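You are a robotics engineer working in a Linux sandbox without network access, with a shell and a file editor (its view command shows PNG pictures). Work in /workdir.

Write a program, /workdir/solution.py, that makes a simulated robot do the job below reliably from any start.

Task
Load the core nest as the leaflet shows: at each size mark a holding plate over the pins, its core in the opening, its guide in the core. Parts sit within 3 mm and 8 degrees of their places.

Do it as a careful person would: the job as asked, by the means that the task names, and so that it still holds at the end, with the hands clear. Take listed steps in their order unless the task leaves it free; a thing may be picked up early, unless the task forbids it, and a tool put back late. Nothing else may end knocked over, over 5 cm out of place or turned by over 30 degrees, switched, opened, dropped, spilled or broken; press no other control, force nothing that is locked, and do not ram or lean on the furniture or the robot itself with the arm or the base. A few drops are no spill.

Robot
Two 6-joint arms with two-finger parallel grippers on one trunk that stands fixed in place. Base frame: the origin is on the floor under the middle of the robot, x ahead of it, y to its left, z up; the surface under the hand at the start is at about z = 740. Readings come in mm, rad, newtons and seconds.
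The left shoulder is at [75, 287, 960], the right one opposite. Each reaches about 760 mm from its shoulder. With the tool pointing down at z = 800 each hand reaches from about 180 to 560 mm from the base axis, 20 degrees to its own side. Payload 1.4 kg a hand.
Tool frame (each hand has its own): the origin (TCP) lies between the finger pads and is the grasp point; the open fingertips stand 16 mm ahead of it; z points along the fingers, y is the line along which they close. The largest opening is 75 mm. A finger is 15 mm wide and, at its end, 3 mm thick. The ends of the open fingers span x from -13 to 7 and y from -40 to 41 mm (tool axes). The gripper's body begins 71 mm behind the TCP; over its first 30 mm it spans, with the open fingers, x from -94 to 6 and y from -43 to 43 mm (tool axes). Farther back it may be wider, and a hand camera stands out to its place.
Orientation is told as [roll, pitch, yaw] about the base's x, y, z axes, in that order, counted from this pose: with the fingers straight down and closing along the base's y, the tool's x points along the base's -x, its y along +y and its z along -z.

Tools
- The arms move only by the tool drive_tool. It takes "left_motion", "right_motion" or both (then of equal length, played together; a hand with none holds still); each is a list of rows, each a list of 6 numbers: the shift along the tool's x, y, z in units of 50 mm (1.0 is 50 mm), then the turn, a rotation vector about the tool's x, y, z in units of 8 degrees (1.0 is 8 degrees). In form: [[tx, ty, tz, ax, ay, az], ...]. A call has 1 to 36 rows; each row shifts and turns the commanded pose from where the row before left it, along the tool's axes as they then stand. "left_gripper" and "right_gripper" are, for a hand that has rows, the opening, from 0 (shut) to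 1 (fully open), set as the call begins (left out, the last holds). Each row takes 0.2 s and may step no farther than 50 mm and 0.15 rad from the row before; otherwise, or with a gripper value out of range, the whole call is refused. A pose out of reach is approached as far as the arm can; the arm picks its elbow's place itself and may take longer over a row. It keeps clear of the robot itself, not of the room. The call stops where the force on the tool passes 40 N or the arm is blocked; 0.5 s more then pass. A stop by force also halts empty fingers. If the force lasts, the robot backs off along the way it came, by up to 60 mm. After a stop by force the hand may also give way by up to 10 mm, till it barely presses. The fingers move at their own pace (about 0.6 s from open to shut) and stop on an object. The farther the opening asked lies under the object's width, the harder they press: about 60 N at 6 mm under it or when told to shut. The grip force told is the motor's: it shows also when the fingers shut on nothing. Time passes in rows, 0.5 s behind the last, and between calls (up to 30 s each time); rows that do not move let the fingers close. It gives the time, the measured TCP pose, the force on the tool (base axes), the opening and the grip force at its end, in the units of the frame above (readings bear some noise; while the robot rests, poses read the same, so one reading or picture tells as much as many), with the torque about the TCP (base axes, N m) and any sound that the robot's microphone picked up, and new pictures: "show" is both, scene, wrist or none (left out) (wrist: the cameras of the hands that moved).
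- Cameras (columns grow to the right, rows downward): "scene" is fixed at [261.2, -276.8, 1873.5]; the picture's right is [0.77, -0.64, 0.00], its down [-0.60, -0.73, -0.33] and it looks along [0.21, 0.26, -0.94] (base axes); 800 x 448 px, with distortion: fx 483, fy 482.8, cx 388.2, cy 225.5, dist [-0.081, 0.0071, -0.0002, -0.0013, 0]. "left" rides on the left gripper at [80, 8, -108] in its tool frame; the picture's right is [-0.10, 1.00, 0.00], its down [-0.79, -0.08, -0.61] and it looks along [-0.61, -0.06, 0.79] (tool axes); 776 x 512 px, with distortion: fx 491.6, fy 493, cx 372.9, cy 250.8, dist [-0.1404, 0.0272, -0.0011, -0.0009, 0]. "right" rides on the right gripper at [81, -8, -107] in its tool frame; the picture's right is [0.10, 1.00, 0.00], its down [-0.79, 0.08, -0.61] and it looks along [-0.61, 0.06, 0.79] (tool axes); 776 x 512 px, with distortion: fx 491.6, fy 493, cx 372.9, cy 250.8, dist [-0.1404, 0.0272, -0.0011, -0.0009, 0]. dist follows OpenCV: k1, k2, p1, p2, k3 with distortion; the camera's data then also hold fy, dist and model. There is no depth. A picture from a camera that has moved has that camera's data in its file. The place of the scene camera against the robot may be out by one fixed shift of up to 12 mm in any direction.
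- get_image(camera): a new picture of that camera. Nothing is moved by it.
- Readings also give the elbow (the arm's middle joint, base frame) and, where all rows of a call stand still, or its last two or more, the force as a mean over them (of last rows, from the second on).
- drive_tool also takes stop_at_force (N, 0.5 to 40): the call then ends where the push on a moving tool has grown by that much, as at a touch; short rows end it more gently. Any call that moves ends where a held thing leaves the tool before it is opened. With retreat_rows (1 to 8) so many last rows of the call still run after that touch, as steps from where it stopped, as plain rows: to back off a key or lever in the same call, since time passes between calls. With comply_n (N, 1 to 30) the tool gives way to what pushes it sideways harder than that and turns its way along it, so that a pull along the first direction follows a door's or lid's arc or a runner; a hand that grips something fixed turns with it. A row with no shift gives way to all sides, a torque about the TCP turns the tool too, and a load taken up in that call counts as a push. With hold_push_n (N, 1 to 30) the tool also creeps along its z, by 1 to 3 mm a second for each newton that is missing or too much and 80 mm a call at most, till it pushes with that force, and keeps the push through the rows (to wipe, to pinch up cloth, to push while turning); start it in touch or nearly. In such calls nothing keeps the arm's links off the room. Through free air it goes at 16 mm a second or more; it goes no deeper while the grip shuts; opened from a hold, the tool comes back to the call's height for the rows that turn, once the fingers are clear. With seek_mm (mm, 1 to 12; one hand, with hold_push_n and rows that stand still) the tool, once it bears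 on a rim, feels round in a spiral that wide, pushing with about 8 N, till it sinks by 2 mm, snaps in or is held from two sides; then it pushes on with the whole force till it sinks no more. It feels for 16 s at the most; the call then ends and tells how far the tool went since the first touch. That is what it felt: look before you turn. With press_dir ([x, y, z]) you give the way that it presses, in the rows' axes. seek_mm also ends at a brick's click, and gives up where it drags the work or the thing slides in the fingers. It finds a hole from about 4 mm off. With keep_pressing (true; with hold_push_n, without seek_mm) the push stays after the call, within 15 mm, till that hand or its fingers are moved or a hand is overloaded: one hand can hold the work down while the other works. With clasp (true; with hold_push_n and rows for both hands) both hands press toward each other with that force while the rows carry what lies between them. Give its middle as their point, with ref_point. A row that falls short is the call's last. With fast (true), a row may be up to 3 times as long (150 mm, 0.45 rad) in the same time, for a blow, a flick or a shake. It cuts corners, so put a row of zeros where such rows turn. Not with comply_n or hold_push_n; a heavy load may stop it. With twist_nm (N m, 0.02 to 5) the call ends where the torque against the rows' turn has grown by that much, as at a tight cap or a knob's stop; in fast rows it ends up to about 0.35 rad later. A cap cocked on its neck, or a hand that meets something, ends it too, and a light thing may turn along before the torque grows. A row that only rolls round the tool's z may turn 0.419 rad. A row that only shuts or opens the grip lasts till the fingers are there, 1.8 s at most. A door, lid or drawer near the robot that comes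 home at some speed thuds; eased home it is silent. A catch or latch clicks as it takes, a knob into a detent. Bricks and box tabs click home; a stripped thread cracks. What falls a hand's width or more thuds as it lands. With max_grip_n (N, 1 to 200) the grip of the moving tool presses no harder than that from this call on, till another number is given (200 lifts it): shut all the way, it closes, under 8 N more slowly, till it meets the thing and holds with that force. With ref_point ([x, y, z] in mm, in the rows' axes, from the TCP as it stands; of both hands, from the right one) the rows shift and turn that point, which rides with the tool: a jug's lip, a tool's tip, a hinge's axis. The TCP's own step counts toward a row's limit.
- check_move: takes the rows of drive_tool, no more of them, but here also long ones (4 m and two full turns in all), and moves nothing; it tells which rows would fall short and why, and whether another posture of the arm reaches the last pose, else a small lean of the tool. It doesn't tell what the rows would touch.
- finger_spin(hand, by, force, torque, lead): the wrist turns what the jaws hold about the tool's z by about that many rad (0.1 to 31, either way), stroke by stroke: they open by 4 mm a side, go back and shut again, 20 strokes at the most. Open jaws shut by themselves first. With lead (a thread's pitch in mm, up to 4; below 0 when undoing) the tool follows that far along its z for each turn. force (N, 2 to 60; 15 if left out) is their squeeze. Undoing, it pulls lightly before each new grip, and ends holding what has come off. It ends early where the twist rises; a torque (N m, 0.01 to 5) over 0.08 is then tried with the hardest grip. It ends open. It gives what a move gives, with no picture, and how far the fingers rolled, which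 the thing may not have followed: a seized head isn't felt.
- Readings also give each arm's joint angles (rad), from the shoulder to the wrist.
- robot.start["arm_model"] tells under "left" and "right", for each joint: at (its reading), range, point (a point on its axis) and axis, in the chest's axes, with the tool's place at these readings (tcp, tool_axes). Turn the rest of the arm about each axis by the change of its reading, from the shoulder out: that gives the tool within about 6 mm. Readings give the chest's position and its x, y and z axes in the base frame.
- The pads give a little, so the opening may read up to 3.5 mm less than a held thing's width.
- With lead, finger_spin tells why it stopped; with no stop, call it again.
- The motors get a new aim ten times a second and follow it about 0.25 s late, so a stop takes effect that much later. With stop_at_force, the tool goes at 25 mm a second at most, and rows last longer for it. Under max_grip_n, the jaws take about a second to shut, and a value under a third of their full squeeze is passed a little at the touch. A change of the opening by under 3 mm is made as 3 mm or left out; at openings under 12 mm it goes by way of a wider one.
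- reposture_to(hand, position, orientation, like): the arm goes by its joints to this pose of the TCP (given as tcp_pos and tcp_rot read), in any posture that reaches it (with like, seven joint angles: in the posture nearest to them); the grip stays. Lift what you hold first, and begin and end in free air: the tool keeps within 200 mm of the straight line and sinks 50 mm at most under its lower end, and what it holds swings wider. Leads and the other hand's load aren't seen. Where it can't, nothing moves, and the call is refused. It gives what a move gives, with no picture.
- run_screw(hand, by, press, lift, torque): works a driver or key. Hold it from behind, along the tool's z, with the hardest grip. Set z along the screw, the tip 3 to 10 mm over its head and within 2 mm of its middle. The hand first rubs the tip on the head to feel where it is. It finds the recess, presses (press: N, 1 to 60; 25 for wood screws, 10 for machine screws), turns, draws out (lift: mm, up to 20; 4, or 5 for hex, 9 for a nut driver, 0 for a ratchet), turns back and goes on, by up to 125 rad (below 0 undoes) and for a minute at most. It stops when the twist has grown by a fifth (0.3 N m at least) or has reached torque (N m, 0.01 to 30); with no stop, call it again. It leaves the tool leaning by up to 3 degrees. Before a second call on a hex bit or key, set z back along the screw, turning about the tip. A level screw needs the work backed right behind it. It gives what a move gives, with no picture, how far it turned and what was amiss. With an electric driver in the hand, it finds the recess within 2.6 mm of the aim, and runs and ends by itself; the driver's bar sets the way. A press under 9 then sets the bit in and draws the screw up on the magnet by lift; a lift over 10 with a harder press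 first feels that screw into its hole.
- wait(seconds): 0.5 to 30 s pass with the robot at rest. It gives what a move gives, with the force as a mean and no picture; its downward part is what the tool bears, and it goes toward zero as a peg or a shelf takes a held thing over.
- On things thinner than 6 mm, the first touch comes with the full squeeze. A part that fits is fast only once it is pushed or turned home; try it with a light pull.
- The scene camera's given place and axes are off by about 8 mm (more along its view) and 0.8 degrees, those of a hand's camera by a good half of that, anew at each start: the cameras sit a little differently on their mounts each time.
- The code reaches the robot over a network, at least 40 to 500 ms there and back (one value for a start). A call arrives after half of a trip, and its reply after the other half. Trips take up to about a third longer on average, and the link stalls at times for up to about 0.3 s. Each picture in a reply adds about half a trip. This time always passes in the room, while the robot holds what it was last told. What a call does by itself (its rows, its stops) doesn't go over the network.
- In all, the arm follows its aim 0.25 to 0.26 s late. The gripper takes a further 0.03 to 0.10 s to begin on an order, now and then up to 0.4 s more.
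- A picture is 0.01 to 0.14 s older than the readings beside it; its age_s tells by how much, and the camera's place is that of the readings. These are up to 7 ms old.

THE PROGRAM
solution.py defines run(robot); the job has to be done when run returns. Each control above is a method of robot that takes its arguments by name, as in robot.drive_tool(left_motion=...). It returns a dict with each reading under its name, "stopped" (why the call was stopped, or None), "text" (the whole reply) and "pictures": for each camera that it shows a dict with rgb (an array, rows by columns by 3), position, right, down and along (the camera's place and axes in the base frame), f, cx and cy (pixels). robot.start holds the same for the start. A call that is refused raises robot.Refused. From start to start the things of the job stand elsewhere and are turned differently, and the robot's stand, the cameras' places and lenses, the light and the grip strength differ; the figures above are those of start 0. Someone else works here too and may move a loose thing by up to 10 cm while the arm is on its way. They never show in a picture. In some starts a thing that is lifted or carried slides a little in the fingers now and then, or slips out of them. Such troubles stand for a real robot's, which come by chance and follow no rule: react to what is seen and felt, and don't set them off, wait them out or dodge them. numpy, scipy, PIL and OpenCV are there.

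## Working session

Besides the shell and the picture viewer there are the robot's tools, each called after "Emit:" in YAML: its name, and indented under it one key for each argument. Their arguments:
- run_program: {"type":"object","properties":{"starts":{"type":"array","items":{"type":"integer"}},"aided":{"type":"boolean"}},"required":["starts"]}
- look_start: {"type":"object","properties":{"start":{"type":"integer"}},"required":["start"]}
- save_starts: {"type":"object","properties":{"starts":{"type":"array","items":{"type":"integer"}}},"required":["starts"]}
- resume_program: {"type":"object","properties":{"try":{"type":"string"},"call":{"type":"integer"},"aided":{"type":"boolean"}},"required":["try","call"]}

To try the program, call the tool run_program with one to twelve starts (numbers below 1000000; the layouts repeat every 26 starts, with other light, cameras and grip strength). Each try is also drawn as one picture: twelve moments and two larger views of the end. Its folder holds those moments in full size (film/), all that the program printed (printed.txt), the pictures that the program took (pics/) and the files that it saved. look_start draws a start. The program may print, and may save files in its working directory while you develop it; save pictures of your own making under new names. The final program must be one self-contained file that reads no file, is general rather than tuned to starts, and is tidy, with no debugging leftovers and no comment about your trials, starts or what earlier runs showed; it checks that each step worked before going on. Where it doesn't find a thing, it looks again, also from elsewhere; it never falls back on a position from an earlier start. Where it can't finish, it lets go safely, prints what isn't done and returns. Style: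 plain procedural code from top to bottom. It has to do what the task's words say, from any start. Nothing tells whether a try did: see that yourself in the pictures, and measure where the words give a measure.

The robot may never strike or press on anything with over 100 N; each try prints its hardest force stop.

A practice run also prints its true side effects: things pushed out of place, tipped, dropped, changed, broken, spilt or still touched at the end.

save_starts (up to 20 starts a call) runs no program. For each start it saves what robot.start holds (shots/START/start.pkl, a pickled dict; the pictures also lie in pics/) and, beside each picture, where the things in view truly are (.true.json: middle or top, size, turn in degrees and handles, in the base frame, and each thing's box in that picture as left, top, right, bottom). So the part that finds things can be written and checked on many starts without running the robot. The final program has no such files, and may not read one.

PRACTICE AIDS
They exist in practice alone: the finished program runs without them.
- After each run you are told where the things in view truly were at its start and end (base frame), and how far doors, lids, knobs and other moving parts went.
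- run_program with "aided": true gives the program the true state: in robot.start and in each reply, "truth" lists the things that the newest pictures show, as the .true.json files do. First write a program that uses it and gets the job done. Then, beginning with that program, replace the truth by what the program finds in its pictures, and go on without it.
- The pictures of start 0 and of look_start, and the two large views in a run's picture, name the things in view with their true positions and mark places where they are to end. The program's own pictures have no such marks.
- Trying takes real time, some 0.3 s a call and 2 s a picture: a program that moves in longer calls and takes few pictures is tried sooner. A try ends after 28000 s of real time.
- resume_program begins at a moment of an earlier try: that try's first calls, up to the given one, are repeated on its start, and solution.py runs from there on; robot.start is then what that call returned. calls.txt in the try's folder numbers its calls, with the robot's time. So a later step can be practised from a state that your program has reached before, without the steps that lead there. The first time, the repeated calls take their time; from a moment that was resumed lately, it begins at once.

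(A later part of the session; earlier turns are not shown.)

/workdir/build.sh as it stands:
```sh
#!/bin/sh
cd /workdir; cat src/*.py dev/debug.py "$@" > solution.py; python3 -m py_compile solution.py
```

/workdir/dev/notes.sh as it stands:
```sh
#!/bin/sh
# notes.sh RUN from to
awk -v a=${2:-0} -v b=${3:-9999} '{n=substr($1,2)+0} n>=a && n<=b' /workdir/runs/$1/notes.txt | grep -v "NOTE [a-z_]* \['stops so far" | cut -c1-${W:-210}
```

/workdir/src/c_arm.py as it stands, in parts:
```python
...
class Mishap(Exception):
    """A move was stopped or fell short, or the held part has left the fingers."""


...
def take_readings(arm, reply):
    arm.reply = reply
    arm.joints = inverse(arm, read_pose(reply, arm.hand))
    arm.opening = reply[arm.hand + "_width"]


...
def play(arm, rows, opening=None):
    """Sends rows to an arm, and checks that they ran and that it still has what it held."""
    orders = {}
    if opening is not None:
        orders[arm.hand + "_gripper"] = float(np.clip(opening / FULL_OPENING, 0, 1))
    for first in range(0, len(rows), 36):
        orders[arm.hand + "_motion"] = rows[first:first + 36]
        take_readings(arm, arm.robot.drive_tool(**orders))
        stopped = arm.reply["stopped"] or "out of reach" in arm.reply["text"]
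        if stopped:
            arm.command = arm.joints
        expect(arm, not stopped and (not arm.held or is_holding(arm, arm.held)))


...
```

View /workdir/runs/025_start97/film.png

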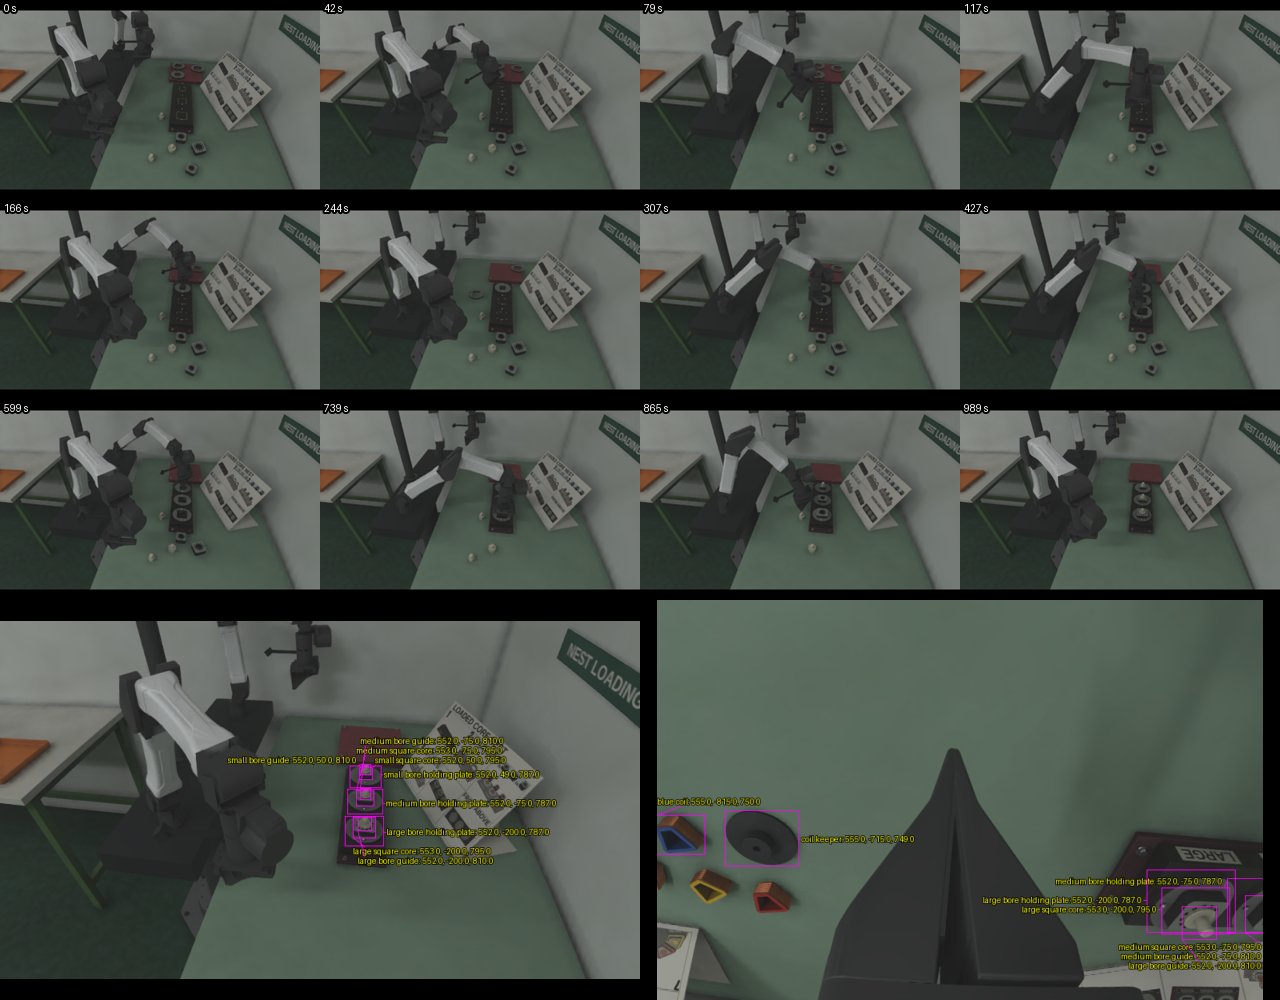

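```bash
cd /workdir && python3 - <<'E'
def sub(path, a, b, n=1):
    s=open(path).read(); assert s.count(a)==n,(path,a,s.count(a)); open(path,'w').write(s.replace(a,b))
sub('src/c_arm.py','''        take_readings(arm, arm.robot.drive_tool(**orders))
        stopped = arm.reply["stopped"] or "out of reach" in arm.reply["text"]
''','''        try:
            take_readings(arm, arm.robot.drive_tool(**orders))
            stopped = arm.reply["stopped"] or "out of reach" in arm.reply["text"]
        except arm.robot.Refused:
            stopped = True
''')
sub('src/c_arm.py','"""A move was stopped or fell short, or the held part has left the fingers."""','"""A move was refused, was stopped or fell short, or the held part has left the fingers."""')
E
./build.sh; python3 -c "
print([(s,s%26) for s in (126,127,128,129,130,134,135,136,137,143,144,145)])"
```

```text
[(126, 22), (127, 23), (128, 24), (129, 25), (130, 0), (134, 4), (135, 5), (136, 6), (137, 7), (143, 13), (144, 14), (145, 15)]
```

Emit:
run_program:
  starts: [126,127,128,129,130,134,135,136,137,143,144,145]

```text
start 126: the program ran to its end; ended at 994 s after 562 calls; force stops 0; side effects: none; picture: runs/026_start126/film.png
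truly, at the start (base frame, mm): small bore holding plate middle [464.0, 283.0, 773.0], turned -78.0 degrees; small square core middle [575.0, -448.0, 753.0], turned -76.0 degrees; small bore guide middle [269.0, -428.0, 762.0], turned 47.0 degrees; medium bore holding plate middle [473.0, 441.0, 773.0], turned -108.0 degrees; medium square core middle [567.0, -278.0, 753.0], turned -40.0 degrees; medium bore guide middle [314.0, -270.0, 762.0], turned -113.0 degrees; large bore holding plate middle [564.0, 376.0, 773.0], turned -43.0 degrees; large square core middle [698.0, -315.0, 753.0], turned 165.0 degrees; large bore guide middle [467.0, -445.0, 762.0], turned 19.0 degrees; coil keeper middle [505.0, -665.0, 749.0], turned -90.0 degrees; blue coil middle [505.0, -765.0, 750.0], turned 16.0 degrees
truly, at the end (base frame, mm): small bore holding plate middle [502.0, 99.0, 787.0], turned -90.0 degrees; small square core middle [503.0, 100.0, 795.0], turned 90.0 degrees; small bore guide middle [503.0, 100.0, 810.0], turned 5.0 degrees; medium bore holding plate middle [502.0, -26.0, 787.0], turned -90.0 degrees; medium square core middle [502.0, -25.0, 795.0], turned 0.0 degrees; medium bore guide middle [502.0, -25.0, 810.0], turned -110.0 degrees; large bore holding plate middle [502.0, -150.0, 787.0], turned -90.0 degrees; large square core middle [502.0, -151.0, 795.0], turned -90.0 degrees; large bore guide middle [503.0, -151.0, 810.0], turned 23.0 degrees; coil keeper middle [505.0, -665.0, 749.0], turned -90.0 degrees; blue coil middle [505.0, -765.0, 750.0], turned 16.0 degrees
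[233] NOTE drive_tool ['stopped in row 8 (left hand): the held thing left the tool; the commanded pose is now the measured one']
[233] ! mishap left ('core', 0) 0.0 stopped in row 8 (left hand): the held thing left the tool; the commanded pose is now the measured o
[355] NOTE drive_tool ['stopped in row 6 (right hand): the held thing left the tool; the commanded pose is now the measured one']
[355] ! mishap right ('core', 2) 0.0 stopped in row 6 (right hand): the held thing left the tool; the commanded pose is now the measured
[562] END cpu 31

start 127: the program ran to its end; ended at 900 s after 558 calls; force stops 0; side effects: none; picture: runs/026_start127/film.png
truly, at the start (base frame, mm): small bore holding plate middle [483.0, 382.0, 773.0], turned -78.0 degrees; small square core middle [483.0, -387.0, 753.0], turned -148.0 degrees; small bore guide middle [418.0, -380.0, 762.0], turned 5.0 degrees; medium bore holding plate middle [504.0, 523.0, 773.0], turned -107.0 degrees; medium square core middle [593.0, -219.0, 753.0], turned -10.0 degrees; medium bore guide middle [392.0, -213.0, 762.0], turned -128.0 degrees; large bore holding plate middle [607.0, 438.0, 773.0], turned -58.0 degrees; large square core middle [692.0, -296.0, 753.0], turned 35.0 degrees; large bore guide middle [509.0, -225.0, 762.0], turned 55.0 degrees; coil keeper middle [505.0, -565.0, 749.0], turned -90.0 degrees; blue coil middle [505.0, -665.0, 750.0], turned 16.0 degrees; leaflet middle [699.0, 96.0, 873.0], turned -84.0 degrees; red coil middle [605.0, -570.0, 750.0], turned 16.0 degrees; red coil middle [490.0, -750.0, 750.0], turned -30.0 degrees; yellow coil middle [595.0, -650.0, 750.0], turned 39.0 degrees
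truly, at the end (base frame, mm): small bore holding plate middle [502.0, 199.0, 787.0], turned -90.0 degrees; small square core middle [503.0, 199.0, 795.0], turned 180.0 degrees; small bore guide middle [503.0, 200.0, 810.0], turned 113.0 degrees; medium bore holding plate middle [502.0, 74.0, 787.0], turned -90.0 degrees; medium square core middle [503.0, 75.0, 795.0], turned 90.0 degrees; medium bore guide middle [503.0, 75.0, 810.0], turned -36.0 degrees; large bore holding plate middle [502.0, -50.0, 787.0], turned -90.0 degrees; large square core middle [502.0, -50.0, 795.0], turned -89.0 degrees; large bore guide middle [502.0, -50.0, 810.0], turned 29.0 degrees; coil keeper middle [505.0, -565.0, 749.0], turned -90.0 degrees; blue coil middle [505.0, -665.0, 750.0], turned 16.0 degrees
[558] END cpu 32

start 128: the program ran to its end; ended at 1587 s after 777 calls; force stops 0; side effects: none; picture: runs/026_start128/film.png
truly, at the start (base frame, mm): small bore holding plate middle [464.0, 283.0, 773.0], turned -78.0 degrees; small square core middle [417.0, -450.0, 753.0], turned 47.0 degrees; small bore guide middle [418.0, -307.0, 762.0], turned 48.0 degrees; medium bore holding plate middle [507.0, 434.0, 773.0], turned -125.0 degrees; medium square core middle [484.0, -281.0, 753.0], turned -7.0 degrees; medium bore guide middle [321.0, -205.0, 762.0], turned 153.0 degrees; large bore holding plate middle [567.0, 344.0, 773.0], turned -53.0 degrees; large square core middle [682.0, -338.0, 753.0], turned -144.0 degrees; large bore guide middle [295.0, -291.0, 762.0], turned -43.0 degrees
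truly, at the end (base frame, mm): small bore holding plate middle [502.0, 99.0, 787.0], turned -90.0 degrees; small square core middle [503.0, 100.0, 795.0], turned -90.0 degrees; small bore guide middle [503.0, 100.0, 810.0], turned 150.0 degrees; medium bore holding plate middle [502.0, -25.0, 787.0], turned -90.0 degrees; medium square core middle [503.0, -25.0, 795.0], turned 0.0 degrees; medium bore guide middle [503.0, -24.0, 810.0], turned -73.0 degrees; large bore holding plate middle [502.0, -151.0, 787.0], turned -90.0 degrees; large square core middle [502.0, -151.0, 795.0], turned -90.0 degrees; large bore guide middle [502.0, -151.0, 810.0], turned -102.0 degrees; coil keeper middle [505.0, -665.0, 749.0], turned -90.0 degrees; blue coil middle [505.0, -765.0, 750.0], turned 16.0 degrees; red coil middle [605.0, -670.0, 750.0], turned 16.0 degrees
[475] NOT SEATED ('guide', 0) [-0.7 -2.8 -3.6] tilt 0.2 q 0.33/73 q 0.83/77
[505] NOT CONFIRMED ('guide', 0) q 0.53/98
[531] NOT CONFIRMED ('guide', 0) q 0.30/94
[600] NOT CONFIRMED ('guide', 0) q 0.49/102
[777] END cpu 320

start 129: the program ran to its end; ended at 1153 s after 680 calls; force stops 0; side effects: none; picture: runs/026_start129/film.png
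truly, at the start (base frame, mm): small bore holding plate middle [464.0, 283.0, 773.0], turned -78.0 degrees; small square core middle [460.0, -391.0, 753.0], turned 154.0 degrees; small bore guide middle [411.0, -468.0, 762.0], turned -70.0 degrees; medium bore holding plate middle [480.0, 437.0, 773.0], turned -120.0 degrees; medium square core middle [516.0, -299.0, 753.0], turned -99.0 degrees; medium bore guide middle [363.0, -219.0, 762.0], turned -131.0 degrees; large bore holding plate middle [584.0, 370.0, 773.0], turned -62.0 degrees; large square core middle [703.0, -307.0, 753.0], turned 145.0 degrees; large bore guide middle [376.0, -308.0, 762.0], turned -153.0 degrees
truly, at the end (base frame, mm): small bore holding plate middle [502.0, 99.0, 787.0], turned -90.0 degrees; small square core middle [503.0, 100.0, 795.0], turned -90.0 degrees; small bore guide middle [503.0, 100.0, 810.0], turned 67.0 degrees; medium bore holding plate middle [502.0, -25.0, 787.0], turned 90.0 degrees; medium square core middle [503.0, -25.0, 795.0], turned 90.0 degrees; medium bore guide middle [502.0, -25.0, 810.0], turned -104.0 degrees; large bore holding plate middle [502.0, -150.0, 787.0], turned -90.0 degrees; large square core middle [503.0, -151.0, 795.0], turned -90.0 degrees; large bore guide middle [503.0, -150.0, 810.0], turned 130.0 degrees; coil keeper middle [505.0, -665.0, 749.0], turned -90.0 degrees; blue coil middle [505.0, -765.0, 750.0], turned 16.0 degrees; red coil middle [605.0, -670.0, 750.0], turned 16.0 degrees
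[155] NOT LOWERED 20 q 0.78/129 q 0.63/78 base [-1.7 -2.4  1.5] end [ 0.7 -1.  15.5] F [4.5, -4.7, 2.5]
[182] NOT LOWERED 20 q 0.69/129 q 0.58/77 base [-0.4 -0.1  0.2] end [ 0.1  0.5 13.7] F [-1.5, 0.3, 4.3]
[209] NOT LOWERED 20 q 0.67/129 q 0.61/69 base [-1.6 -2.2  1.4] end [-0.3  0.5 12.4] F [-6.7, 5.9, 3.1]
[236] NOT LOWERED 20 q 0.67/129 q 0.58/74 base [-1.4 -2.2  1.6] end [-0.3  0.4 12.4] F [-7.2, 5.6, 2.2]
[263] NOT LOWERED 20 q 0.68/130 q 0.59/73 base [-1.4 -2.4  1.4] end [ 0.9 -0.8 15.4] F [2.1, -1.4, 2.6]
[680] END cpu 30

start 130: the program ran to its end; ended at 983 s after 569 calls; force stops 0; side effects: none; picture: runs/026_start130/film.png
truly, at the start (base frame, mm): small bore holding plate middle [464.0, 283.0, 773.0], turned -78.0 degrees; small square core middle [518.0, -347.0, 753.0], turned 23.0 degrees; small bore guide middle [510.0, -468.0, 762.0], turned -125.0 degrees; medium bore holding plate middle [531.0, 443.0, 773.0], turned -110.0 degrees; medium square core middle [598.0, -288.0, 753.0], turned 8.0 degrees; medium bore guide middle [398.0, -262.0, 762.0], turned -110.0 degrees; large bore holding plate middle [586.0, 316.0, 773.0], turned -74.0 degrees; large square core middle [794.0, -316.0, 753.0], turned 25.0 degrees; large bore guide middle [392.0, -339.0, 762.0], turned -56.0 degrees; coil keeper middle [505.0, -665.0, 749.0], turned -90.0 degrees; blue coil middle [505.0, -765.0, 750.0], turned 16.0 degrees
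truly, at the end (base frame, mm): small bore holding plate middle [502.0, 99.0, 787.0], turned -90.0 degrees; small square core middle [503.0, 100.0, 795.0], turned -180.0 degrees; small bore guide middle [502.0, 100.0, 810.0], turned 114.0 degrees; medium bore holding plate middle [502.0, -25.0, 787.0], turned 90.0 degrees; medium square core middle [503.0, -25.0, 795.0], turned 0.0 degrees; medium bore guide middle [503.0, -25.0, 810.0], turned -79.0 degrees; large bore holding plate middle [502.0, -150.0, 787.0], turned 90.0 degrees; large square core middle [503.0, -151.0, 795.0], turned 90.0 degrees; large bore guide middle [503.0, -150.0, 810.0], turned -116.0 degrees; coil keeper middle [505.0, -665.0, 749.0], turned -90.0 degrees; blue coil middle [505.0, -765.0, 750.0], turned 16.0 degrees; red coil middle [605.0, -670.0, 750.0], turned 16.0 degrees
[569] END cpu 31

start 134: the program ran to its end; ended at 854 s after 553 calls; force stops 0; side effects: none; picture: runs/026_start134/film.png
truly, at the start (base frame, mm): small bore holding plate middle [464.0, 283.0, 773.0], turned -78.0 degrees; small square core middle [457.0, -515.0, 753.0], turned -63.0 degrees; small bore guide middle [463.0, -441.0, 762.0], turned -138.0 degrees; medium bore holding plate middle [469.0, 435.0, 773.0], turned -104.0 degrees; medium square core middle [578.0, -291.0, 753.0], turned -116.0 degrees; medium bore guide middle [393.0, -273.0, 762.0], turned -115.0 degrees; large bore holding plate middle [587.0, 355.0, 773.0], turned -47.0 degrees; large square core middle [608.0, -416.0, 753.0], turned -60.0 degrees; large bore guide middle [475.0, -342.0, 762.0], turned -53.0 degrees
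truly, at the end (base frame, mm): small bore holding plate middle [502.0, 99.0, 787.0], turned -90.0 degrees; small square core middle [503.0, 100.0, 795.0], turned 90.0 degrees; small bore guide middle [503.0, 100.0, 810.0], turned -48.0 degrees; medium bore holding plate middle [502.0, -26.0, 787.0], turned -90.0 degrees; medium square core middle [503.0, -26.0, 795.0], turned 179.0 degrees; medium bore guide middle [503.0, -26.0, 810.0], turned 159.0 degrees; large bore holding plate middle [502.0, -151.0, 787.0], turned -90.0 degrees; large square core middle [502.0, -151.0, 795.0], turned 0.0 degrees; large bore guide middle [502.0, -150.0, 810.0], turned -124.0 degrees; coil keeper middle [505.0, -665.0, 749.0], turned -90.0 degrees
[264] NOT SEEN ('core', 1) 20 q 0.07/134
[264] PICK FAILED 63.8
[405] PICK FAILED 36.0
[553] END cpu 29

start 135: the program ran to its end; ended at 799 s after 498 calls; force stops 0; side effects: none; picture: runs/026_start135/film.png
truly, at the start (base frame, mm): small bore holding plate middle [464.0, 283.0, 773.0], turned -78.0 degrees; small square core middle [417.0, -545.0, 753.0], turned 69.0 degrees; small bore guide middle [530.0, -315.0, 762.0], turned -97.0 degrees; medium bore holding plate middle [502.0, 434.0, 773.0], turned -131.0 degrees; medium square core middle [643.0, -312.0, 753.0], turned 39.0 degrees; medium bore guide middle [301.0, -183.0, 762.0], turned -60.0 degrees; large bore holding plate middle [571.0, 337.0, 773.0], turned -68.0 degrees; large square core middle [553.0, -430.0, 753.0], turned -97.0 degrees; large bore guide middle [436.0, -318.0, 762.0], turned 39.0 degrees; coil keeper middle [505.0, -665.0, 749.0], turned -90.0 degrees; blue coil middle [505.0, -765.0, 750.0], turned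 16.0 degrees
truly, at the end (base frame, mm): small bore holding plate middle [502.0, 100.0, 787.0], turned -90.0 degrees; small square core middle [502.0, 100.0, 795.0], turned 90.0 degrees; small bore guide middle [502.0, 100.0, 810.0], turned -160.0 degrees; medium bore holding plate middle [502.0, -25.0, 787.0], turned 90.0 degrees; medium square core middle [502.0, -25.0, 795.0], turned 0.0 degrees; medium bore guide middle [502.0, -25.0, 810.0], turned -76.0 degrees; large bore holding plate middle [502.0, -150.0, 787.0], turned -90.0 degrees; large square core middle [502.0, -150.0, 795.0], turned -90.0 degrees; large bore guide middle [501.0, -150.0, 810.0], turned 155.0 degrees; coil keeper middle [505.0, -665.0, 749.0], turned -90.0 degrees; blue coil middle [505.0, -765.0, 750.0], turned 16.0 degrees; red coil middle [605.0, -670.0, 750.0], turned 16.0 degrees; yellow coil middle [595.0, -750.0, 750.0], turned 39.0 degrees
[498] END cpu 29

start 136: the program ran to its end; ended at 845 s after 541 calls; force stops 0; side effects: none; picture: runs/026_start136/film.png
truly, at the start (base frame, mm): small bore holding plate middle [464.0, 233.0, 773.0], turned -78.0 degrees; small square core middle [524.0, -511.0, 753.0], turned 155.0 degrees; small bore guide middle [326.0, -392.0, 762.0], turned 166.0 degrees; medium bore holding plate middle [481.0, 373.0, 773.0], turned -125.0 degrees; medium square core middle [550.0, -420.0, 753.0], turned 168.0 degrees; medium bore guide middle [263.0, -272.0, 762.0], turned 151.0 degrees; large bore holding plate middle [553.0, 293.0, 773.0], turned -34.0 degrees; large square core middle [654.0, -417.0, 753.0], turned -45.0 degrees; large bore guide middle [476.0, -429.0, 762.0], turned -63.0 degrees
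truly, at the end (base frame, mm): small bore holding plate middle [502.0, 49.0, 787.0], turned -90.0 degrees; small square core middle [503.0, 50.0, 795.0], turned 0.0 degrees; small bore guide middle [503.0, 50.0, 810.0], turned -120.0 degrees; medium bore holding plate middle [502.0, -75.0, 787.0], turned 90.0 degrees; medium square core middle [503.0, -75.0, 795.0], turned 180.0 degrees; medium bore guide middle [503.0, -74.0, 810.0], turned 31.0 degrees; large bore holding plate middle [502.0, -201.0, 787.0], turned -90.0 degrees; large square core middle [502.0, -201.0, 795.0], turned 90.0 degrees; large bore guide middle [502.0, -201.0, 810.0], turned -166.0 degrees; coil keeper middle [505.0, -715.0, 749.0], turned -90.0 degrees; blue coil middle [505.0, -815.0, 750.0], turned 16.0 degrees; red coil middle [605.0, -720.0, 750.0], turned 16.0 degrees
[541] END cpu 35

start 137: the program ran to its end; ended at 1067 s after 615 calls; force stops 0; side effects: none; picture: runs/026_start137/film.png
truly, at the start (base frame, mm): small bore holding plate middle [464.0, 233.0, 773.0], turned -78.0 degrees; small square core middle [579.0, -503.0, 753.0], turned -126.0 degrees; small bore guide middle [404.0, -485.0, 762.0], turned 3.0 degrees; medium bore holding plate middle [490.0, 371.0, 773.0], turned -114.0 degrees; medium square core middle [482.0, -373.0, 753.0], turned 48.0 degrees; medium bore guide middle [374.0, -214.0, 762.0], turned -88.0 degrees; large bore holding plate middle [579.0, 278.0, 773.0], turned -59.0 degrees; large square core middle [631.0, -362.0, 753.0], turned 138.0 degrees; large bore guide middle [298.0, -335.0, 762.0], turned -15.0 degrees
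truly, at the end (base frame, mm): small bore holding plate middle [502.0, 49.0, 787.0], turned -90.0 degrees; small square core middle [503.0, 50.0, 795.0], turned 0.0 degrees; small bore guide middle [503.0, 50.0, 810.0], turned 155.0 degrees; medium bore holding plate middle [502.0, -75.0, 787.0], turned 90.0 degrees; medium square core middle [503.0, -75.0, 795.0], turned 0.0 degrees; medium bore guide middle [503.0, -74.0, 810.0], turned -176.0 degrees; large bore holding plate middle [502.0, -200.0, 787.0], turned 90.0 degrees; large square core middle [502.0, -201.0, 795.0], turned -90.0 degrees; large bore guide middle [502.0, -201.0, 810.0], turned -88.0 degrees; coil keeper middle [505.0, -715.0, 749.0], turned -90.0 degrees; blue coil middle [505.0, -815.0, 750.0], turned 16.0 degrees
[205] NOTE drive_tool ['stopped in row 13 (right hand): the held thing left the tool; the commanded pose is now the measured one']
[205] ! mishap right ('plate', 2) 0.0 stopped in row 13 (right hand): the held thing left the tool; the commanded pose is now the measur
[282] NOT SEEN ('core', 0) 20 q 0.00/136
[282] PICK FAILED 55.7
[400] NOTE drive_tool ['stopped in row 9 (right hand): the held thing left the tool; the commanded pose is now the measured one']
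[400] ! mishap right ('core', 2) 0.0 stopped in row 9 (right hand): the held thing left the tool; the commanded pose is now the measured
[615] END cpu 43

start 143: the program ran to its end; ended at 799 s after 519 calls; force stops 0; side effects: none; picture: runs/026_start143/film.png
truly, at the start (base frame, mm): small bore holding plate middle [464.0, 333.0, 773.0], turned -78.0 degrees; small square core middle [536.0, -427.0, 753.0], turned 76.0 degrees; small bore guide middle [461.0, -348.0, 762.0], turned -175.0 degrees; medium bore holding plate middle [497.0, 475.0, 773.0], turned -101.0 degrees; medium square core middle [541.0, -240.0, 753.0], turned -93.0 degrees; medium bore guide middle [421.0, -242.0, 762.0], turned -126.0 degrees; large bore holding plate middle [569.0, 381.0, 773.0], turned -64.0 degrees; large square core middle [642.0, -257.0, 753.0], turned 130.0 degrees; large bore guide middle [337.0, -201.0, 762.0], turned 104.0 degrees; coil keeper middle [505.0, -615.0, 749.0], turned -90.0 degrees; blue coil middle [505.0, -715.0, 750.0], turned 16.0 degrees; red coil middle [605.0, -620.0, 750.0], turned 16.0 degrees; leaflet middle [718.0, 47.0, 873.0], turned -90.0 degrees
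truly, at the end (base frame, mm): small bore holding plate middle [502.0, 150.0, 787.0], turned -90.0 degrees; small square core middle [502.0, 150.0, 795.0], turned 90.0 degrees; small bore guide middle [502.0, 151.0, 810.0], turned -75.0 degrees; medium bore holding plate middle [502.0, 25.0, 787.0], turned -90.0 degrees; medium square core middle [502.0, 25.0, 795.0], turned -90.0 degrees; medium bore guide middle [502.0, 25.0, 810.0], turned -101.0 degrees; large bore holding plate middle [502.0, -100.0, 787.0], turned -90.0 degrees; large square core middle [503.0, -101.0, 795.0], turned 0.0 degrees; large bore guide middle [503.0, -100.0, 810.0], turned -155.0 degrees; coil keeper middle [505.0, -615.0, 749.0], turned -90.0 degrees; blue coil middle [505.0, -715.0, 750.0], turned 16.0 degrees; red coil middle [605.0, -620.0, 750.0], turned 16.0 degrees; yellow coil middle [595.0, -700.0, 750.0], turned 39.0 degrees
[519] END cpu 26

start 144: the program ran to its end; ended at 863 s after 506 calls; force stops 0; side effects: none; picture: runs/026_start144/film.png
truly, at the start (base frame, mm): small bore holding plate middle [481.0, 283.0, 773.0], turned -78.0 degrees; small square core middle [535.0, -479.0, 753.0], turned 111.0 degrees; small bore guide middle [558.0, -372.0, 762.0], turned -102.0 degrees; medium bore holding plate middle [484.0, 425.0, 773.0], turned -109.0 degrees; medium square core middle [573.0, -292.0, 753.0], turned -94.0 degrees; medium bore guide middle [424.0, -355.0, 762.0], turned 39.0 degrees; large bore holding plate middle [574.0, 351.0, 773.0], turned -63.0 degrees; large square core middle [630.0, -374.0, 753.0], turned 172.0 degrees; large bore guide middle [270.0, -404.0, 762.0], turned -11.0 degrees; coil keeper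 middle [505.0, -665.0, 749.0], turned -90.0 degrees; blue coil middle [505.0, -765.0, 750.0], turned 16.0 degrees
truly, at the end (base frame, mm): small bore holding plate middle [502.0, 99.0, 787.0], turned -90.0 degrees; small square core middle [502.0, 100.0, 795.0], turned -90.0 degrees; small bore guide middle [503.0, 100.0, 810.0], turned -76.0 degrees; medium bore holding plate middle [502.0, -26.0, 787.0], turned -90.0 degrees; medium square core middle [502.0, -25.0, 795.0], turned -90.0 degrees; medium bore guide middle [502.0, -26.0, 810.0], turned 83.0 degrees; large bore holding plate middle [502.0, -150.0, 787.0], turned 90.0 degrees; large square core middle [502.0, -151.0, 795.0], turned -90.0 degrees; large bore guide middle [502.0, -151.0, 810.0], turned 150.0 degrees; coil keeper middle [505.0, -665.0, 749.0], turned -90.0 degrees; blue coil middle [505.0, -765.0, 750.0], turned 16.0 degrees; red coil middle [605.0, -670.0, 750.0], turned 16.0 degrees
[506] END cpu 28

start 145: the program ran to its end; ended at 892 s after 515 calls; force stops 0; side effects: none; picture: runs/026_start145/film.png
truly, at the start (base frame, mm): small bore holding plate middle [464.0, 183.0, 773.0], turned -78.0 degrees; small square core middle [486.0, -551.0, 753.0], turned 66.0 degrees; small bore guide middle [396.0, -393.0, 762.0], turned -84.0 degrees; medium bore holding plate middle [495.0, 331.0, 773.0], turned -121.0 degrees; medium square core middle [550.0, -406.0, 753.0], turned -7.0 degrees; medium bore guide middle [306.0, -216.0, 762.0], turned 165.0 degrees; large bore holding plate middle [570.0, 238.0, 773.0], turned -52.0 degrees; large square core middle [683.0, -452.0, 753.0], turned -110.0 degrees; large bore guide middle [329.0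, -374.0, 762.0], turned -71.0 degrees
truly, at the end (base frame, mm): small bore holding plate middle [502.0, -1.0, 787.0], turned -90.0 degrees; small square core middle [502.0, 0.0, 795.0], turned 91.0 degrees; small bore guide middle [502.0, 0.0, 810.0], turned -40.0 degrees; medium bore holding plate middle [502.0, -125.0, 787.0], turned 90.0 degrees; medium square core middle [503.0, -125.0, 795.0], turned 0.0 degrees; medium bore guide middle [503.0, -124.0, 810.0], turned -90.0 degrees; large bore holding plate middle [502.0, -250.0, 787.0], turned -90.0 degrees; large square core middle [503.0, -250.0, 795.0], turned 0.0 degrees; large bore guide middle [503.0, -250.0, 810.0], turned 19.0 degrees; coil keeper middle [505.0, -765.0, 749.0], turned -90.0 degrees; blue coil middle [505.0, -865.0, 750.0], turned 16.0 degrees; red coil middle [605.0, -770.0, 750.0], turned 16.0 degrees
[129] NOTE drive_tool ['stopped in row 7 (left hand): the held thing left the tool; the commanded pose is now the measured one']
[129] ! mishap left ('plate', 1) 0.0 stopped in row 7 (left hand): the held thing left the tool; the commanded pose is now the measured 
[515] END cpu 31
```

```bash
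cd /workdir && W=200 dev/notes.sh 026_start128 440 777 | grep -v waited | grep -v "not at seat.*q 0.00/0 q" | head -120
```

```text
[442 732s]   picked 14.6 [0.6 0.2 2. ] [ 0.4 -0.1 -0.3] q 0.74/65
[446 741s] HELD SHIFTED [-2.1 -0.1  5. ] [-0.3  3.2 -0. ] q 0.67/66
[469 765s]   lowered 18 q 0.65/65 q 0.98/86 base [-0.4  1.9  1.1] end [ 2.9 -0.2 12.9] F [-0.9, -0.5, 12.3]
[469 765s]      path 0.7,-0.4,11 0.2,-0.3,8 1.4,-0.6,7 -0.4,-0.1,3 -0.6,0.7,0 -1.7,0.1,-1 -0.3,0.5,-2 -0.0,-0.7,-2 1.2,-0.4,-2 2.4,-1.9,-2 1.7,-1.6,-4 2.0,-1.2,-4 1.7,-1.6,-4 2.3,-0.8,-5 2.0,-1.2,-5 2
[475 773s] NOT SEATED ('guide', 0) [-0.7 -2.8 -3.6] tilt 0.2 q 0.33/73 q 0.83/77
[475 773s] lost ('guide', 0) [507.  122.5 802. ] yaw -120.6 tilt 4.2
[478 781s] not at seat ('guide', 0) [2.8 2.4 0.1] tilt 0.1 q 0.52/25 q 0.92/53
[478 781s]   not in view 478 [507.  122.5 740. ]
[481 794s] not at seat ('guide', 0) [2.2 1.2 0.2] tilt 0.3 q 0.27/30 q 0.79/57
[481 794s]   not in view 481 [507.  122.5 740. ]
[484 811s] not at seat ('guide', 0) [ 2.5 -2.5 -0. ] tilt 0.3 q 0.00/24 q 1.00/46
[484 811s]   not in view 484 [507.  122.5 740. ]
[487 825s] not at seat ('guide', 0) [ 0.7  4.9 -0.8] tilt 0.3 q 0.40/57 q 0.78/54
[487 825s]   candidate ('guide', 0) [425.5 156.2 797.6] yaw 169.8 tilt 125.8 q 0.70/127
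[505 862s] NOT CONFIRMED ('guide', 0) q 0.53/98
[505 862s]   not in view 487 [347.  122.5 740. ]
[508 867s] not at seat ('guide', 0) [ 3.2  3.8 -1.2] tilt 0.4 q 0.39/57 q 0.68/75
[508 867s]   not in view 508 [427.  272.5 740. ]
[512 885s] not at seat ('guide', 0) [-1.   4.7 -0.5] tilt 0.4 q 0.32/57 q 0.73/77
[512 885s]   candidate ('guide', 0) [442.2 -73.5 775.5] yaw 179.8 tilt 117.6 q 0.66/127
[531 924s] NOT CONFIRMED ('guide', 0) q 0.30/94
[531 924s]   not in view 512 [427.  -27.5 740. ]
[535 934s] not at seat ('guide', 0) [ 5.6  1.6 -1.1] tilt 0.4 q 0.48/56 q 0.75/73
[535 934s]   not in view 535 [587.  272.5 740. ]
[539 950s] not at seat ('guide', 0) [ 3.4 -2.5 -0. ] tilt 0.3 q 0.21/87 q 0.62/58
[539 950s]   not in view 539 [587.  -27.5 740. ]
[543 967s]   not in view 543 [ 482.9 -365.1  740. ]
[546 978s]   not in view 546 [ 372.9 -365.1  740. ]
[549 989s]   not in view 549 [ 482.9 -245.1  740. ]
[552 1000s]   not in view 552 [ 372.9 -245.1  740. ]
[556 1015s]   not in view 556 [ 592.9 -365.1  740. ]
[559 1025s]   not in view 559 [ 482.9 -485.1  740. ]
[562 1035s]   not in view 562 [ 372.9 -485.1  740. ]
[565 1046s]   not in view 565 [ 592.9 -245.1  740. ]
[568 1059s]   not in view 568 [ 262.9 -365.1  740. ]
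[571 1070s]   not in view 571 [ 592.9 -485.1  740. ]
[574 1082s]   not in view 574 [ 262.9 -245.1  740. ]
[577 1095s] not at seat ('guide', 0) [-1.  -8.1  4.8] tilt 0.4 q 0.31/55 q 0.30/67
[577 1095s]   not in view 577 [ 482.9 -125.1  740. ]
[580 1106s]   candidate ('guide', 0) [ 438.4 -162.6  776.3] yaw -172.6 tilt 121.9 q 0.71/127
[600 1145s] NOT CONFIRMED ('guide', 0) q 0.49/102
[600 1145s]   not in view 580 [ 372.9 -125.1  740. ]
[603 1151s]   not in view 603 [ 262.9 -485.1  740. ]
[606 1161s]   not in view 606 [ 702.9 -365.1  740. ]
[609 1172s] not at seat ('guide', 0) [-3.5 -1.9 -0.2] tilt 0.3 q 0.33/27 q 0.76/45
[609 1172s]   not in view 609 [ 592.9 -125.1  740. ]
[612 1186s]   not in view 612 [ 482.9 -605.1  740. ]
[615 1198s]   not in view 615 [ 702.9 -245.1  740. ]
[618 1212s]   not in view 618 [ 372.9 -605.1  740. ]
[621 1224s]   not in view 621 [ 702.9 -485.1  740. ]
[624 1236s]   not in view 624 [ 262.9 -125.1  740. ]
[627 1251s]   not in view 627 [ 592.9 -605.1  740. ]
[630 1264s]   not in view 630 [ 262.9 -605.1  740. ]
[633 1277s]   not in view 633 [ 702.9 -125.1  740. ]
[636 1290s] not at seat ('guide', 0) [ 2.5 -1.8  0. ] tilt 0.2 q 0.00/17 q 0.79/34
[636 1290s]   not in view 636 [482.9  -5.1 740. ]
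[639 1302s]   not in view 639 [372.9  -5.1 740. ]
[642 1317s]   not in view 642 [ 702.9 -605.1  740. ]
[645 1330s] not at seat ('guide', 0) [-5.4  1.7 -0.7] tilt 0.5 q 0.32/57 q 0.66/71
[645 1330s]   not in view 645 [592.9  -5.1 740. ]
[648 1343s]   not in view 648 [262.9  -5.1 740. ]
[651 1354s] not at seat ('guide', 0) [ 1.5  0.5 -1.1] tilt 0.5 q 0.38/26 q 0.86/37
[651 1354s]   not in view 651 [702.9  -5.1 740. ]
[655 1374s] not at seat ('guide', 0) [2.3 1.4 0.3] tilt 0.1 q 0.37/41 q 0.91/46
[655 1374s]   candidate ('guide', 0) [503.8 125.5 811.4] yaw -134.6 tilt 47.8 q 0.89/53
[658 1386s] spotted ('guide', 0) [506.9 128.3 809.2] yaw -131.0 tilt 53.6 q 0.93/84
[658 1386s] PLAN ('guide', 0) ('left', 0, True, array([504.5, 120.8])) 0.1s
[661 1391s]   seen [504.8 125.9 808. ] yaw 49.3 tilt 53.8 q 0.88/65
[664 1395s]   seen [504.3 125.2 808. ] yaw 49.2 tilt 53.9 q 0.69/75
[670 1403s]   picked 14.6 [2.9 0.4 0.2] [0.8 0.3 0. ] q 0.62/63
[674 1416s] HELD SHIFTED [-1.2 -0.3  3.4] [ 0.2  2.9 -0. ] q 0.66/59
[687 1433s]   lowered 8 q 0.63/60 q 1.00/84 base [0.8 1.8 2. ] end [-1.7 -2.5 -4.6] F [-3.4, 0.9, 2.3]
[687 1433s]      path -0.6,0.1,7 0.1,-0.5,6 -0.2,-0.5,4 0.6,0.1,3 -0.7,-0.3,-1 0.4,-0.6,-2 -0.2,-0.2,-5 -1.7,-2.5,-25
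[693 1440s] SEATED ('guide', 0) [-0.2  0.  -0.5] tilt 0.1 q 0.84/74 q 0.99/76
[693 1440s] PLAN ('guide', 1) ('right', 0, True, array([502.9,  -5.1])) 0.0s
[707 1466s]   picked 14.6 [ 1.4 -0.1  1.7] [-0.1 -0.   0.1] q 0.80/64
[724 1493s]   lowered 7 q 0.80/64 q 0.98/91 base [1.1 2.9 2.7] end [ 0.3 -0.4 -0. ] F [1.9, 2.2, 4.5]
[724 1493s]      path -1.9,-1.3,5 -1.3,-1.4,5 2.6,1.8,7 2.2,1.4,5 0.6,-1.5,-4 0.1,-0.8,-5 0.3,-0.4,-20
[730 1501s] SEATED ('guide', 1) [-0.7 -0.2 -0.4] tilt 1.0 q 0.88/77 q 0.81/114
[730 1501s] PLAN ('guide', 2) ('right', 0, True, array([ 501.2, -131.1])) 0.1s
[743 1524s]   picked 14.6 [ 0.2 -0.1  2.3] [-0.1  0.2  0.1] q 0.84/67
[758 1545s]   lowered 7 q 0.63/67 q 0.99/75 base [-3.3  1.5  1.8] end [-0.2  0.3 -2.3] F [-3.5, -1.8, 3.7]
[758 1545s]      path -1.9,-1.8,7 0.6,0.8,5 1.4,0.7,4 2.8,0.4,3 1.9,1.2,-2 -0.8,-0.2,-6 -0.2,0.3,-22
[764 1553s] SEATED ('guide', 2) [-0.1  0.3 -0.1] tilt 0.2 q 0.76/84 q 0.94/82
[769 1566s] SEATED ('guide', 0) [-0.5 -0.4  0.7] tilt 0.3 q 0.94/65 q 1.00/66
[773 1579s] SEATED ('guide', 1) [-0.  -0.6  0.9] tilt 0.3 q 0.90/50 q 0.95/65
[776 1582s] SEATED ('guide', 2) [-0.  -0.   0.4] tilt 0.6 q 0.79/67 q 1.00/72
[777 1587s] END cpu 320
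```

```bash
cd /workdir && W=330 dev/notes.sh 026_start129 0 330 | grep -v waited; W=200 dev/notes.sh 026_start134 380 440
```

```text
[4 6s] fingers left [  82.1    5.5 -108.9] 0.40
[4 6s] fingers left [  82.3    5.6 -109.2] 0.73
[8 12s] fingers right [  76.6  -10.6 -104. ] 0.75
[8 12s] fingers right [  76.6  -10.6 -104.1] 0.74
[32 64s] calibrated left 6 worst 2.5 rms [0.5 0.4 0.9] errors [5.8 3.9 2.6] [-2.4  0.3  0.6  1.5  1.3 -0.4 -0.4 -1.8] [-0.4 -2.4 -0.6] nest [499.9 -42. ]
[52 110s] calibrated right 6 worst 2.5 rms [0.7 0.4 0.5] errors [-3.5  7.6 -0.3] [-1.9 -0.   0.1  0.8  3.3 -0.   0.1  2.5] [-0.1  1.  -3. ] nest [499.9 -42. ]
[55 116s] spotted ('core', 0) [ 437.3 -408.4  742.6] yaw 61.7 tilt 0.1 q 0.99/135
[55 116s] spotted ('core', 1) [ 496.3 -319.2  742.2] yaw 79.3 tilt 0.2 q 0.97/144
[55 116s] spotted ('guide', 0) [ 385.7 -482.7  743.6] yaw 0.0 tilt 0.3 q 0.72/80
[59 123s] spotted ('guide', 1) [ 348.1 -232.7  741.5] yaw 0.0 tilt 0.7 q 0.85/81
[59 123s] spotted ('guide', 2) [ 357.  -321.8  741.5] yaw 0.0 tilt 0.4 q 0.76/86
[71 143s] spotted ('core', 2) [ 682.6 -334.9  742.8] yaw 52.7 tilt 0.4 q 1.00/145
[75 151s] spotted ('plate', 0) [471.  269.5 766.8] yaw 99.4 tilt 0.6 q 0.94/159
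[75 151s] spotted ('plate', 1) [493.5 423.  768.3] yaw 57.6 tilt 0.6 q 0.96/169
[75 151s] spotted ('plate', 2) [594.6 351.3 767. ] yaw 115.3 tilt 0.4 q 0.97/71
[75 151s] PLAN ('plate', 0) ('left', 0, True, array([504.8,  83.9])) 0.0s
[88 175s]   picked 30.0 [-0.9 -0.1  0.6] [-0.  -0.1  0.2] q 0.92/122
[91 182s] HELD SHIFTED [-0.  -0.5  8.7] [2.9 0.2 0.2] q 0.85/124
[104 198s]   lowered 8 q 0.83/125 q 0.75/59 base [-1.4 -1.  -0.2] end [-0.9  1.2  1. ] F [-0.8, 0.7, 0.1]
[104 198s]      path 0.2,0.6,8 1.7,-0.2,6 1.4,-0.1,3 1.2,-0.8,2 -0.5,2.1,-1 -0.8,1.6,-1 -1.5,1.9,-9 -0.9,1.2,-14
[111 208s] SEATED ('plate', 0) [-1.1 -0.5  3.4] tilt 0.5 q 0.85/132 q 0.77/102
[111 208s] PLAN ('plate', 1) ('left', 16, True, array([499.9, -42. ])) 0.1s
[124 233s]   picked 26.1 [ 0.1 -0.   1. ] [ 0.8 -0.7 -0.1] q 0.86/128
[155 275s] NOT LOWERED 20 q 0.78/129 q 0.63/78 base [-1.7 -2.4  1.5] end [ 0.7 -1.  15.5] F [4.5, -4.7, 2.5]
[155 275s]      path -2.3,1.1,6 0.0,-0.4,4 0.2,0.0,3 1.5,-1.5,2 1.8,-1.7,2 1.8,-1.7,1 2.0,-1.4,1 1.8,-1.2,1 1.7,-1.4,1 1.6,-1.3,1 1.6,-1.2,1 1.2,-1.4,1 1.5,-1.2,1 1.3,-1.2,1 1.3,-1.2,1 1.3,-1.2,1 1.0,-0.9,1 1.1,-0.9,1 0.8,-0.9,1 0.7,-1.0,1
[182 305s] NOT LOWERED 20 q 0.69/129 q 0.58/77 base [-0.4 -0.1  0.2] end [ 0.1  0.5 13.7] F [-1.5, 0.3, 4.3]
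[182 305s]      path -1.3,0.8,2 -1.2,1.3,2 0.6,0.7,1 0.4,0.4,1 0.2,0.3,1 0.4,0.4,1 0.3,0.2,0 0.3,0.2,0 0.5,0.2,-0 0.3,-0.0,-0 0.1,0.1,-1 -0.4,-0.2,-1 -0.4,-0.2,-1 -0.8,-0.6,-1 -0.1,0.3,-1 -0.1,0.3,-1 -0.1,0.3,-1 -0.1,0.3,-1 -0.1,0.3,-1 0.1,0.5,-1
[209 334s] NOT LOWERED 20 q 0.67/129 q 0.61/69 base [-1.6 -2.2  1.4] end [-0.3  0.5 12.4] F [-6.7, 5.9, 3.1]
[209 334s]      path -0.7,1.3,4 -0.7,0.8,4 -1.0,0.6,1 -0.6,0.7,-1 -0.5,0.6,-1 -0.6,0.4,-1 -0.6,0.5,-1 -0.5,0.5,-1 -0.6,0.4,-2 -0.6,0.4,-2 -0.5,0.5,-2 -0.4,0.6,-2 -0.4,0.4,-3 -0.4,0.4,-3 -0.4,0.5,-3 -0.4,0.5,-3 -0.3,0.5,-3 -0.5,0.4,-3 -0.3,0.5,-3 -0.3,0.5,-3
[236 364s] NOT LOWERED 20 q 0.67/129 q 0.58/74 base [-1.4 -2.2  1.6] end [-0.3  0.4 12.4] F [-7.2, 5.6, 2.2]
[236 364s]      path -1.6,0.7,5 -1.5,0.5,2 -0.2,0.8,0 0.0,0.9,-0 -0.6,0.5,-0 -0.3,1.0,-1 -0.8,0.0,-1 -0.4,0.7,-1 -0.3,0.7,-1 0.0,1.2,-2 0.0,0.9,-2 0.0,0.9,-2 -0.4,0.0,-2 -0.3,0.2,-2 -0.3,0.1,-2 -0.1,0.4,-3 -0.1,0.4,-3 -0.3,0.4,-3 -0.3,0.4,-3 -0.3,0.4,-3
[263 393s] NOT LOWERED 20 q 0.68/130 q 0.59/73 base [-1.4 -2.4  1.4] end [ 0.9 -0.8 15.4] F [2.1, -1.4, 2.6]
[263 393s]      path -0.6,0.2,9 -0.0,-0.5,8 1.0,-0.3,8 -0.3,-0.7,4 -0.2,-0.3,3 0.5,-0.6,3 0.3,-0.9,2 0.5,-0.7,2 0.8,-0.3,1 0.5,-0.7,1 0.7,-1.0,1 1.1,-0.6,1 0.9,-0.5,1 0.4,-1.5,1 0.9,-0.6,1 0.7,-0.8,1 1.0,-0.7,1 1.5,0.1,0 1.7,0.2,0 0.9,-0.8,0
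[274 414s] PLAN ('plate', 1) ('right', 4, True, array([499.9, -42. ])) 0.1s
[289 446s]   picked 26.1 [-1.  -0.1 -0.2] [-0.1 -0.8  0.1] q 0.84/120
[307 473s]   lowered 10 q 0.87/120 q 0.77/56 base [ 1.  -1.5  2.1] end [0.  0.6 0.9] F [-2.0, -0.6, 1.3]
[307 473s]      path -1.2,0.5,6 -0.1,0.2,6 1.2,1.0,6 0.2,1.2,3 -0.2,0.4,-1 -0.2,0.5,-2 -0.1,0.6,-3 0.3,-0.1,-5 0.0,1.1,-5 0.0,0.6,-14
[313 481s] SEATED ('plate', 1) [0.4 0.4 1.1] tilt 0.5 q 0.89/123 q 0.65/101
[313 481s] PLAN ('plate', 2) ('left', 0, False, array([325. , -35.2])) 2.5s
[326 511s]   picked 21.8 [ 0.1 -0.   0.1] [ 0.4 -0.7  0.1] q 0.96/121
[386 595s]   lowered 6 q 0.89/117 q 0.75/89 base [-0.7 -2.3  3. ] end [ 0.2  0.5 -1.5] F [-0.2, 0.6, -0.4]
[386 595s]      path 0.6,-0.2,7 1.6,1.3,4 -0.2,0.2,-1 0.1,0.1,-3 -0.9,0.2,-5 0.2,0.5,-11
[393 603s] waited 2
[393 603s] SEATED ('core', 2) [0.2 0.6 0.1] tilt 0.1 q 0.99/116 q 0.76/116
[393 603s] PLAN ('guide', 0) ('right', 0, False, array([330.9,  32.9])) 0.9s
[402 617s] lost ('guide', 0) [ 489.2 -428.5  742.1] yaw 30.0 tilt 0.6
[405 622s] PICK FAILED 36.0
[408 627s] not at seat ('guide', 0) [0. 0. 0.] tilt 0.0 q 0.00/0 q 0.00/0
[408 627s]   candidate ('guide', 0) [ 486.1 -427.   743.6] yaw -0.0 tilt 0.6 q 0.78/76
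[411 631s] spotted ('guide', 0) [ 488.7 -425.2  742.1] yaw -0.0 tilt 0.6 q 0.79/67
[411 631s] PLAN ('guide', 0) ('right', 0, False, array([330.9,  32.9])) 0.9s
[418 640s] waited 2
[425 650s]   picked 14.8 [-0.6 -0.2  1.2] [-0.1 -0.1 -0. ] q 0.73/66
[435 668s] PLAN ('guide', 0) ('left', 0, True, array([500. , 121.3])) 0.1s
```

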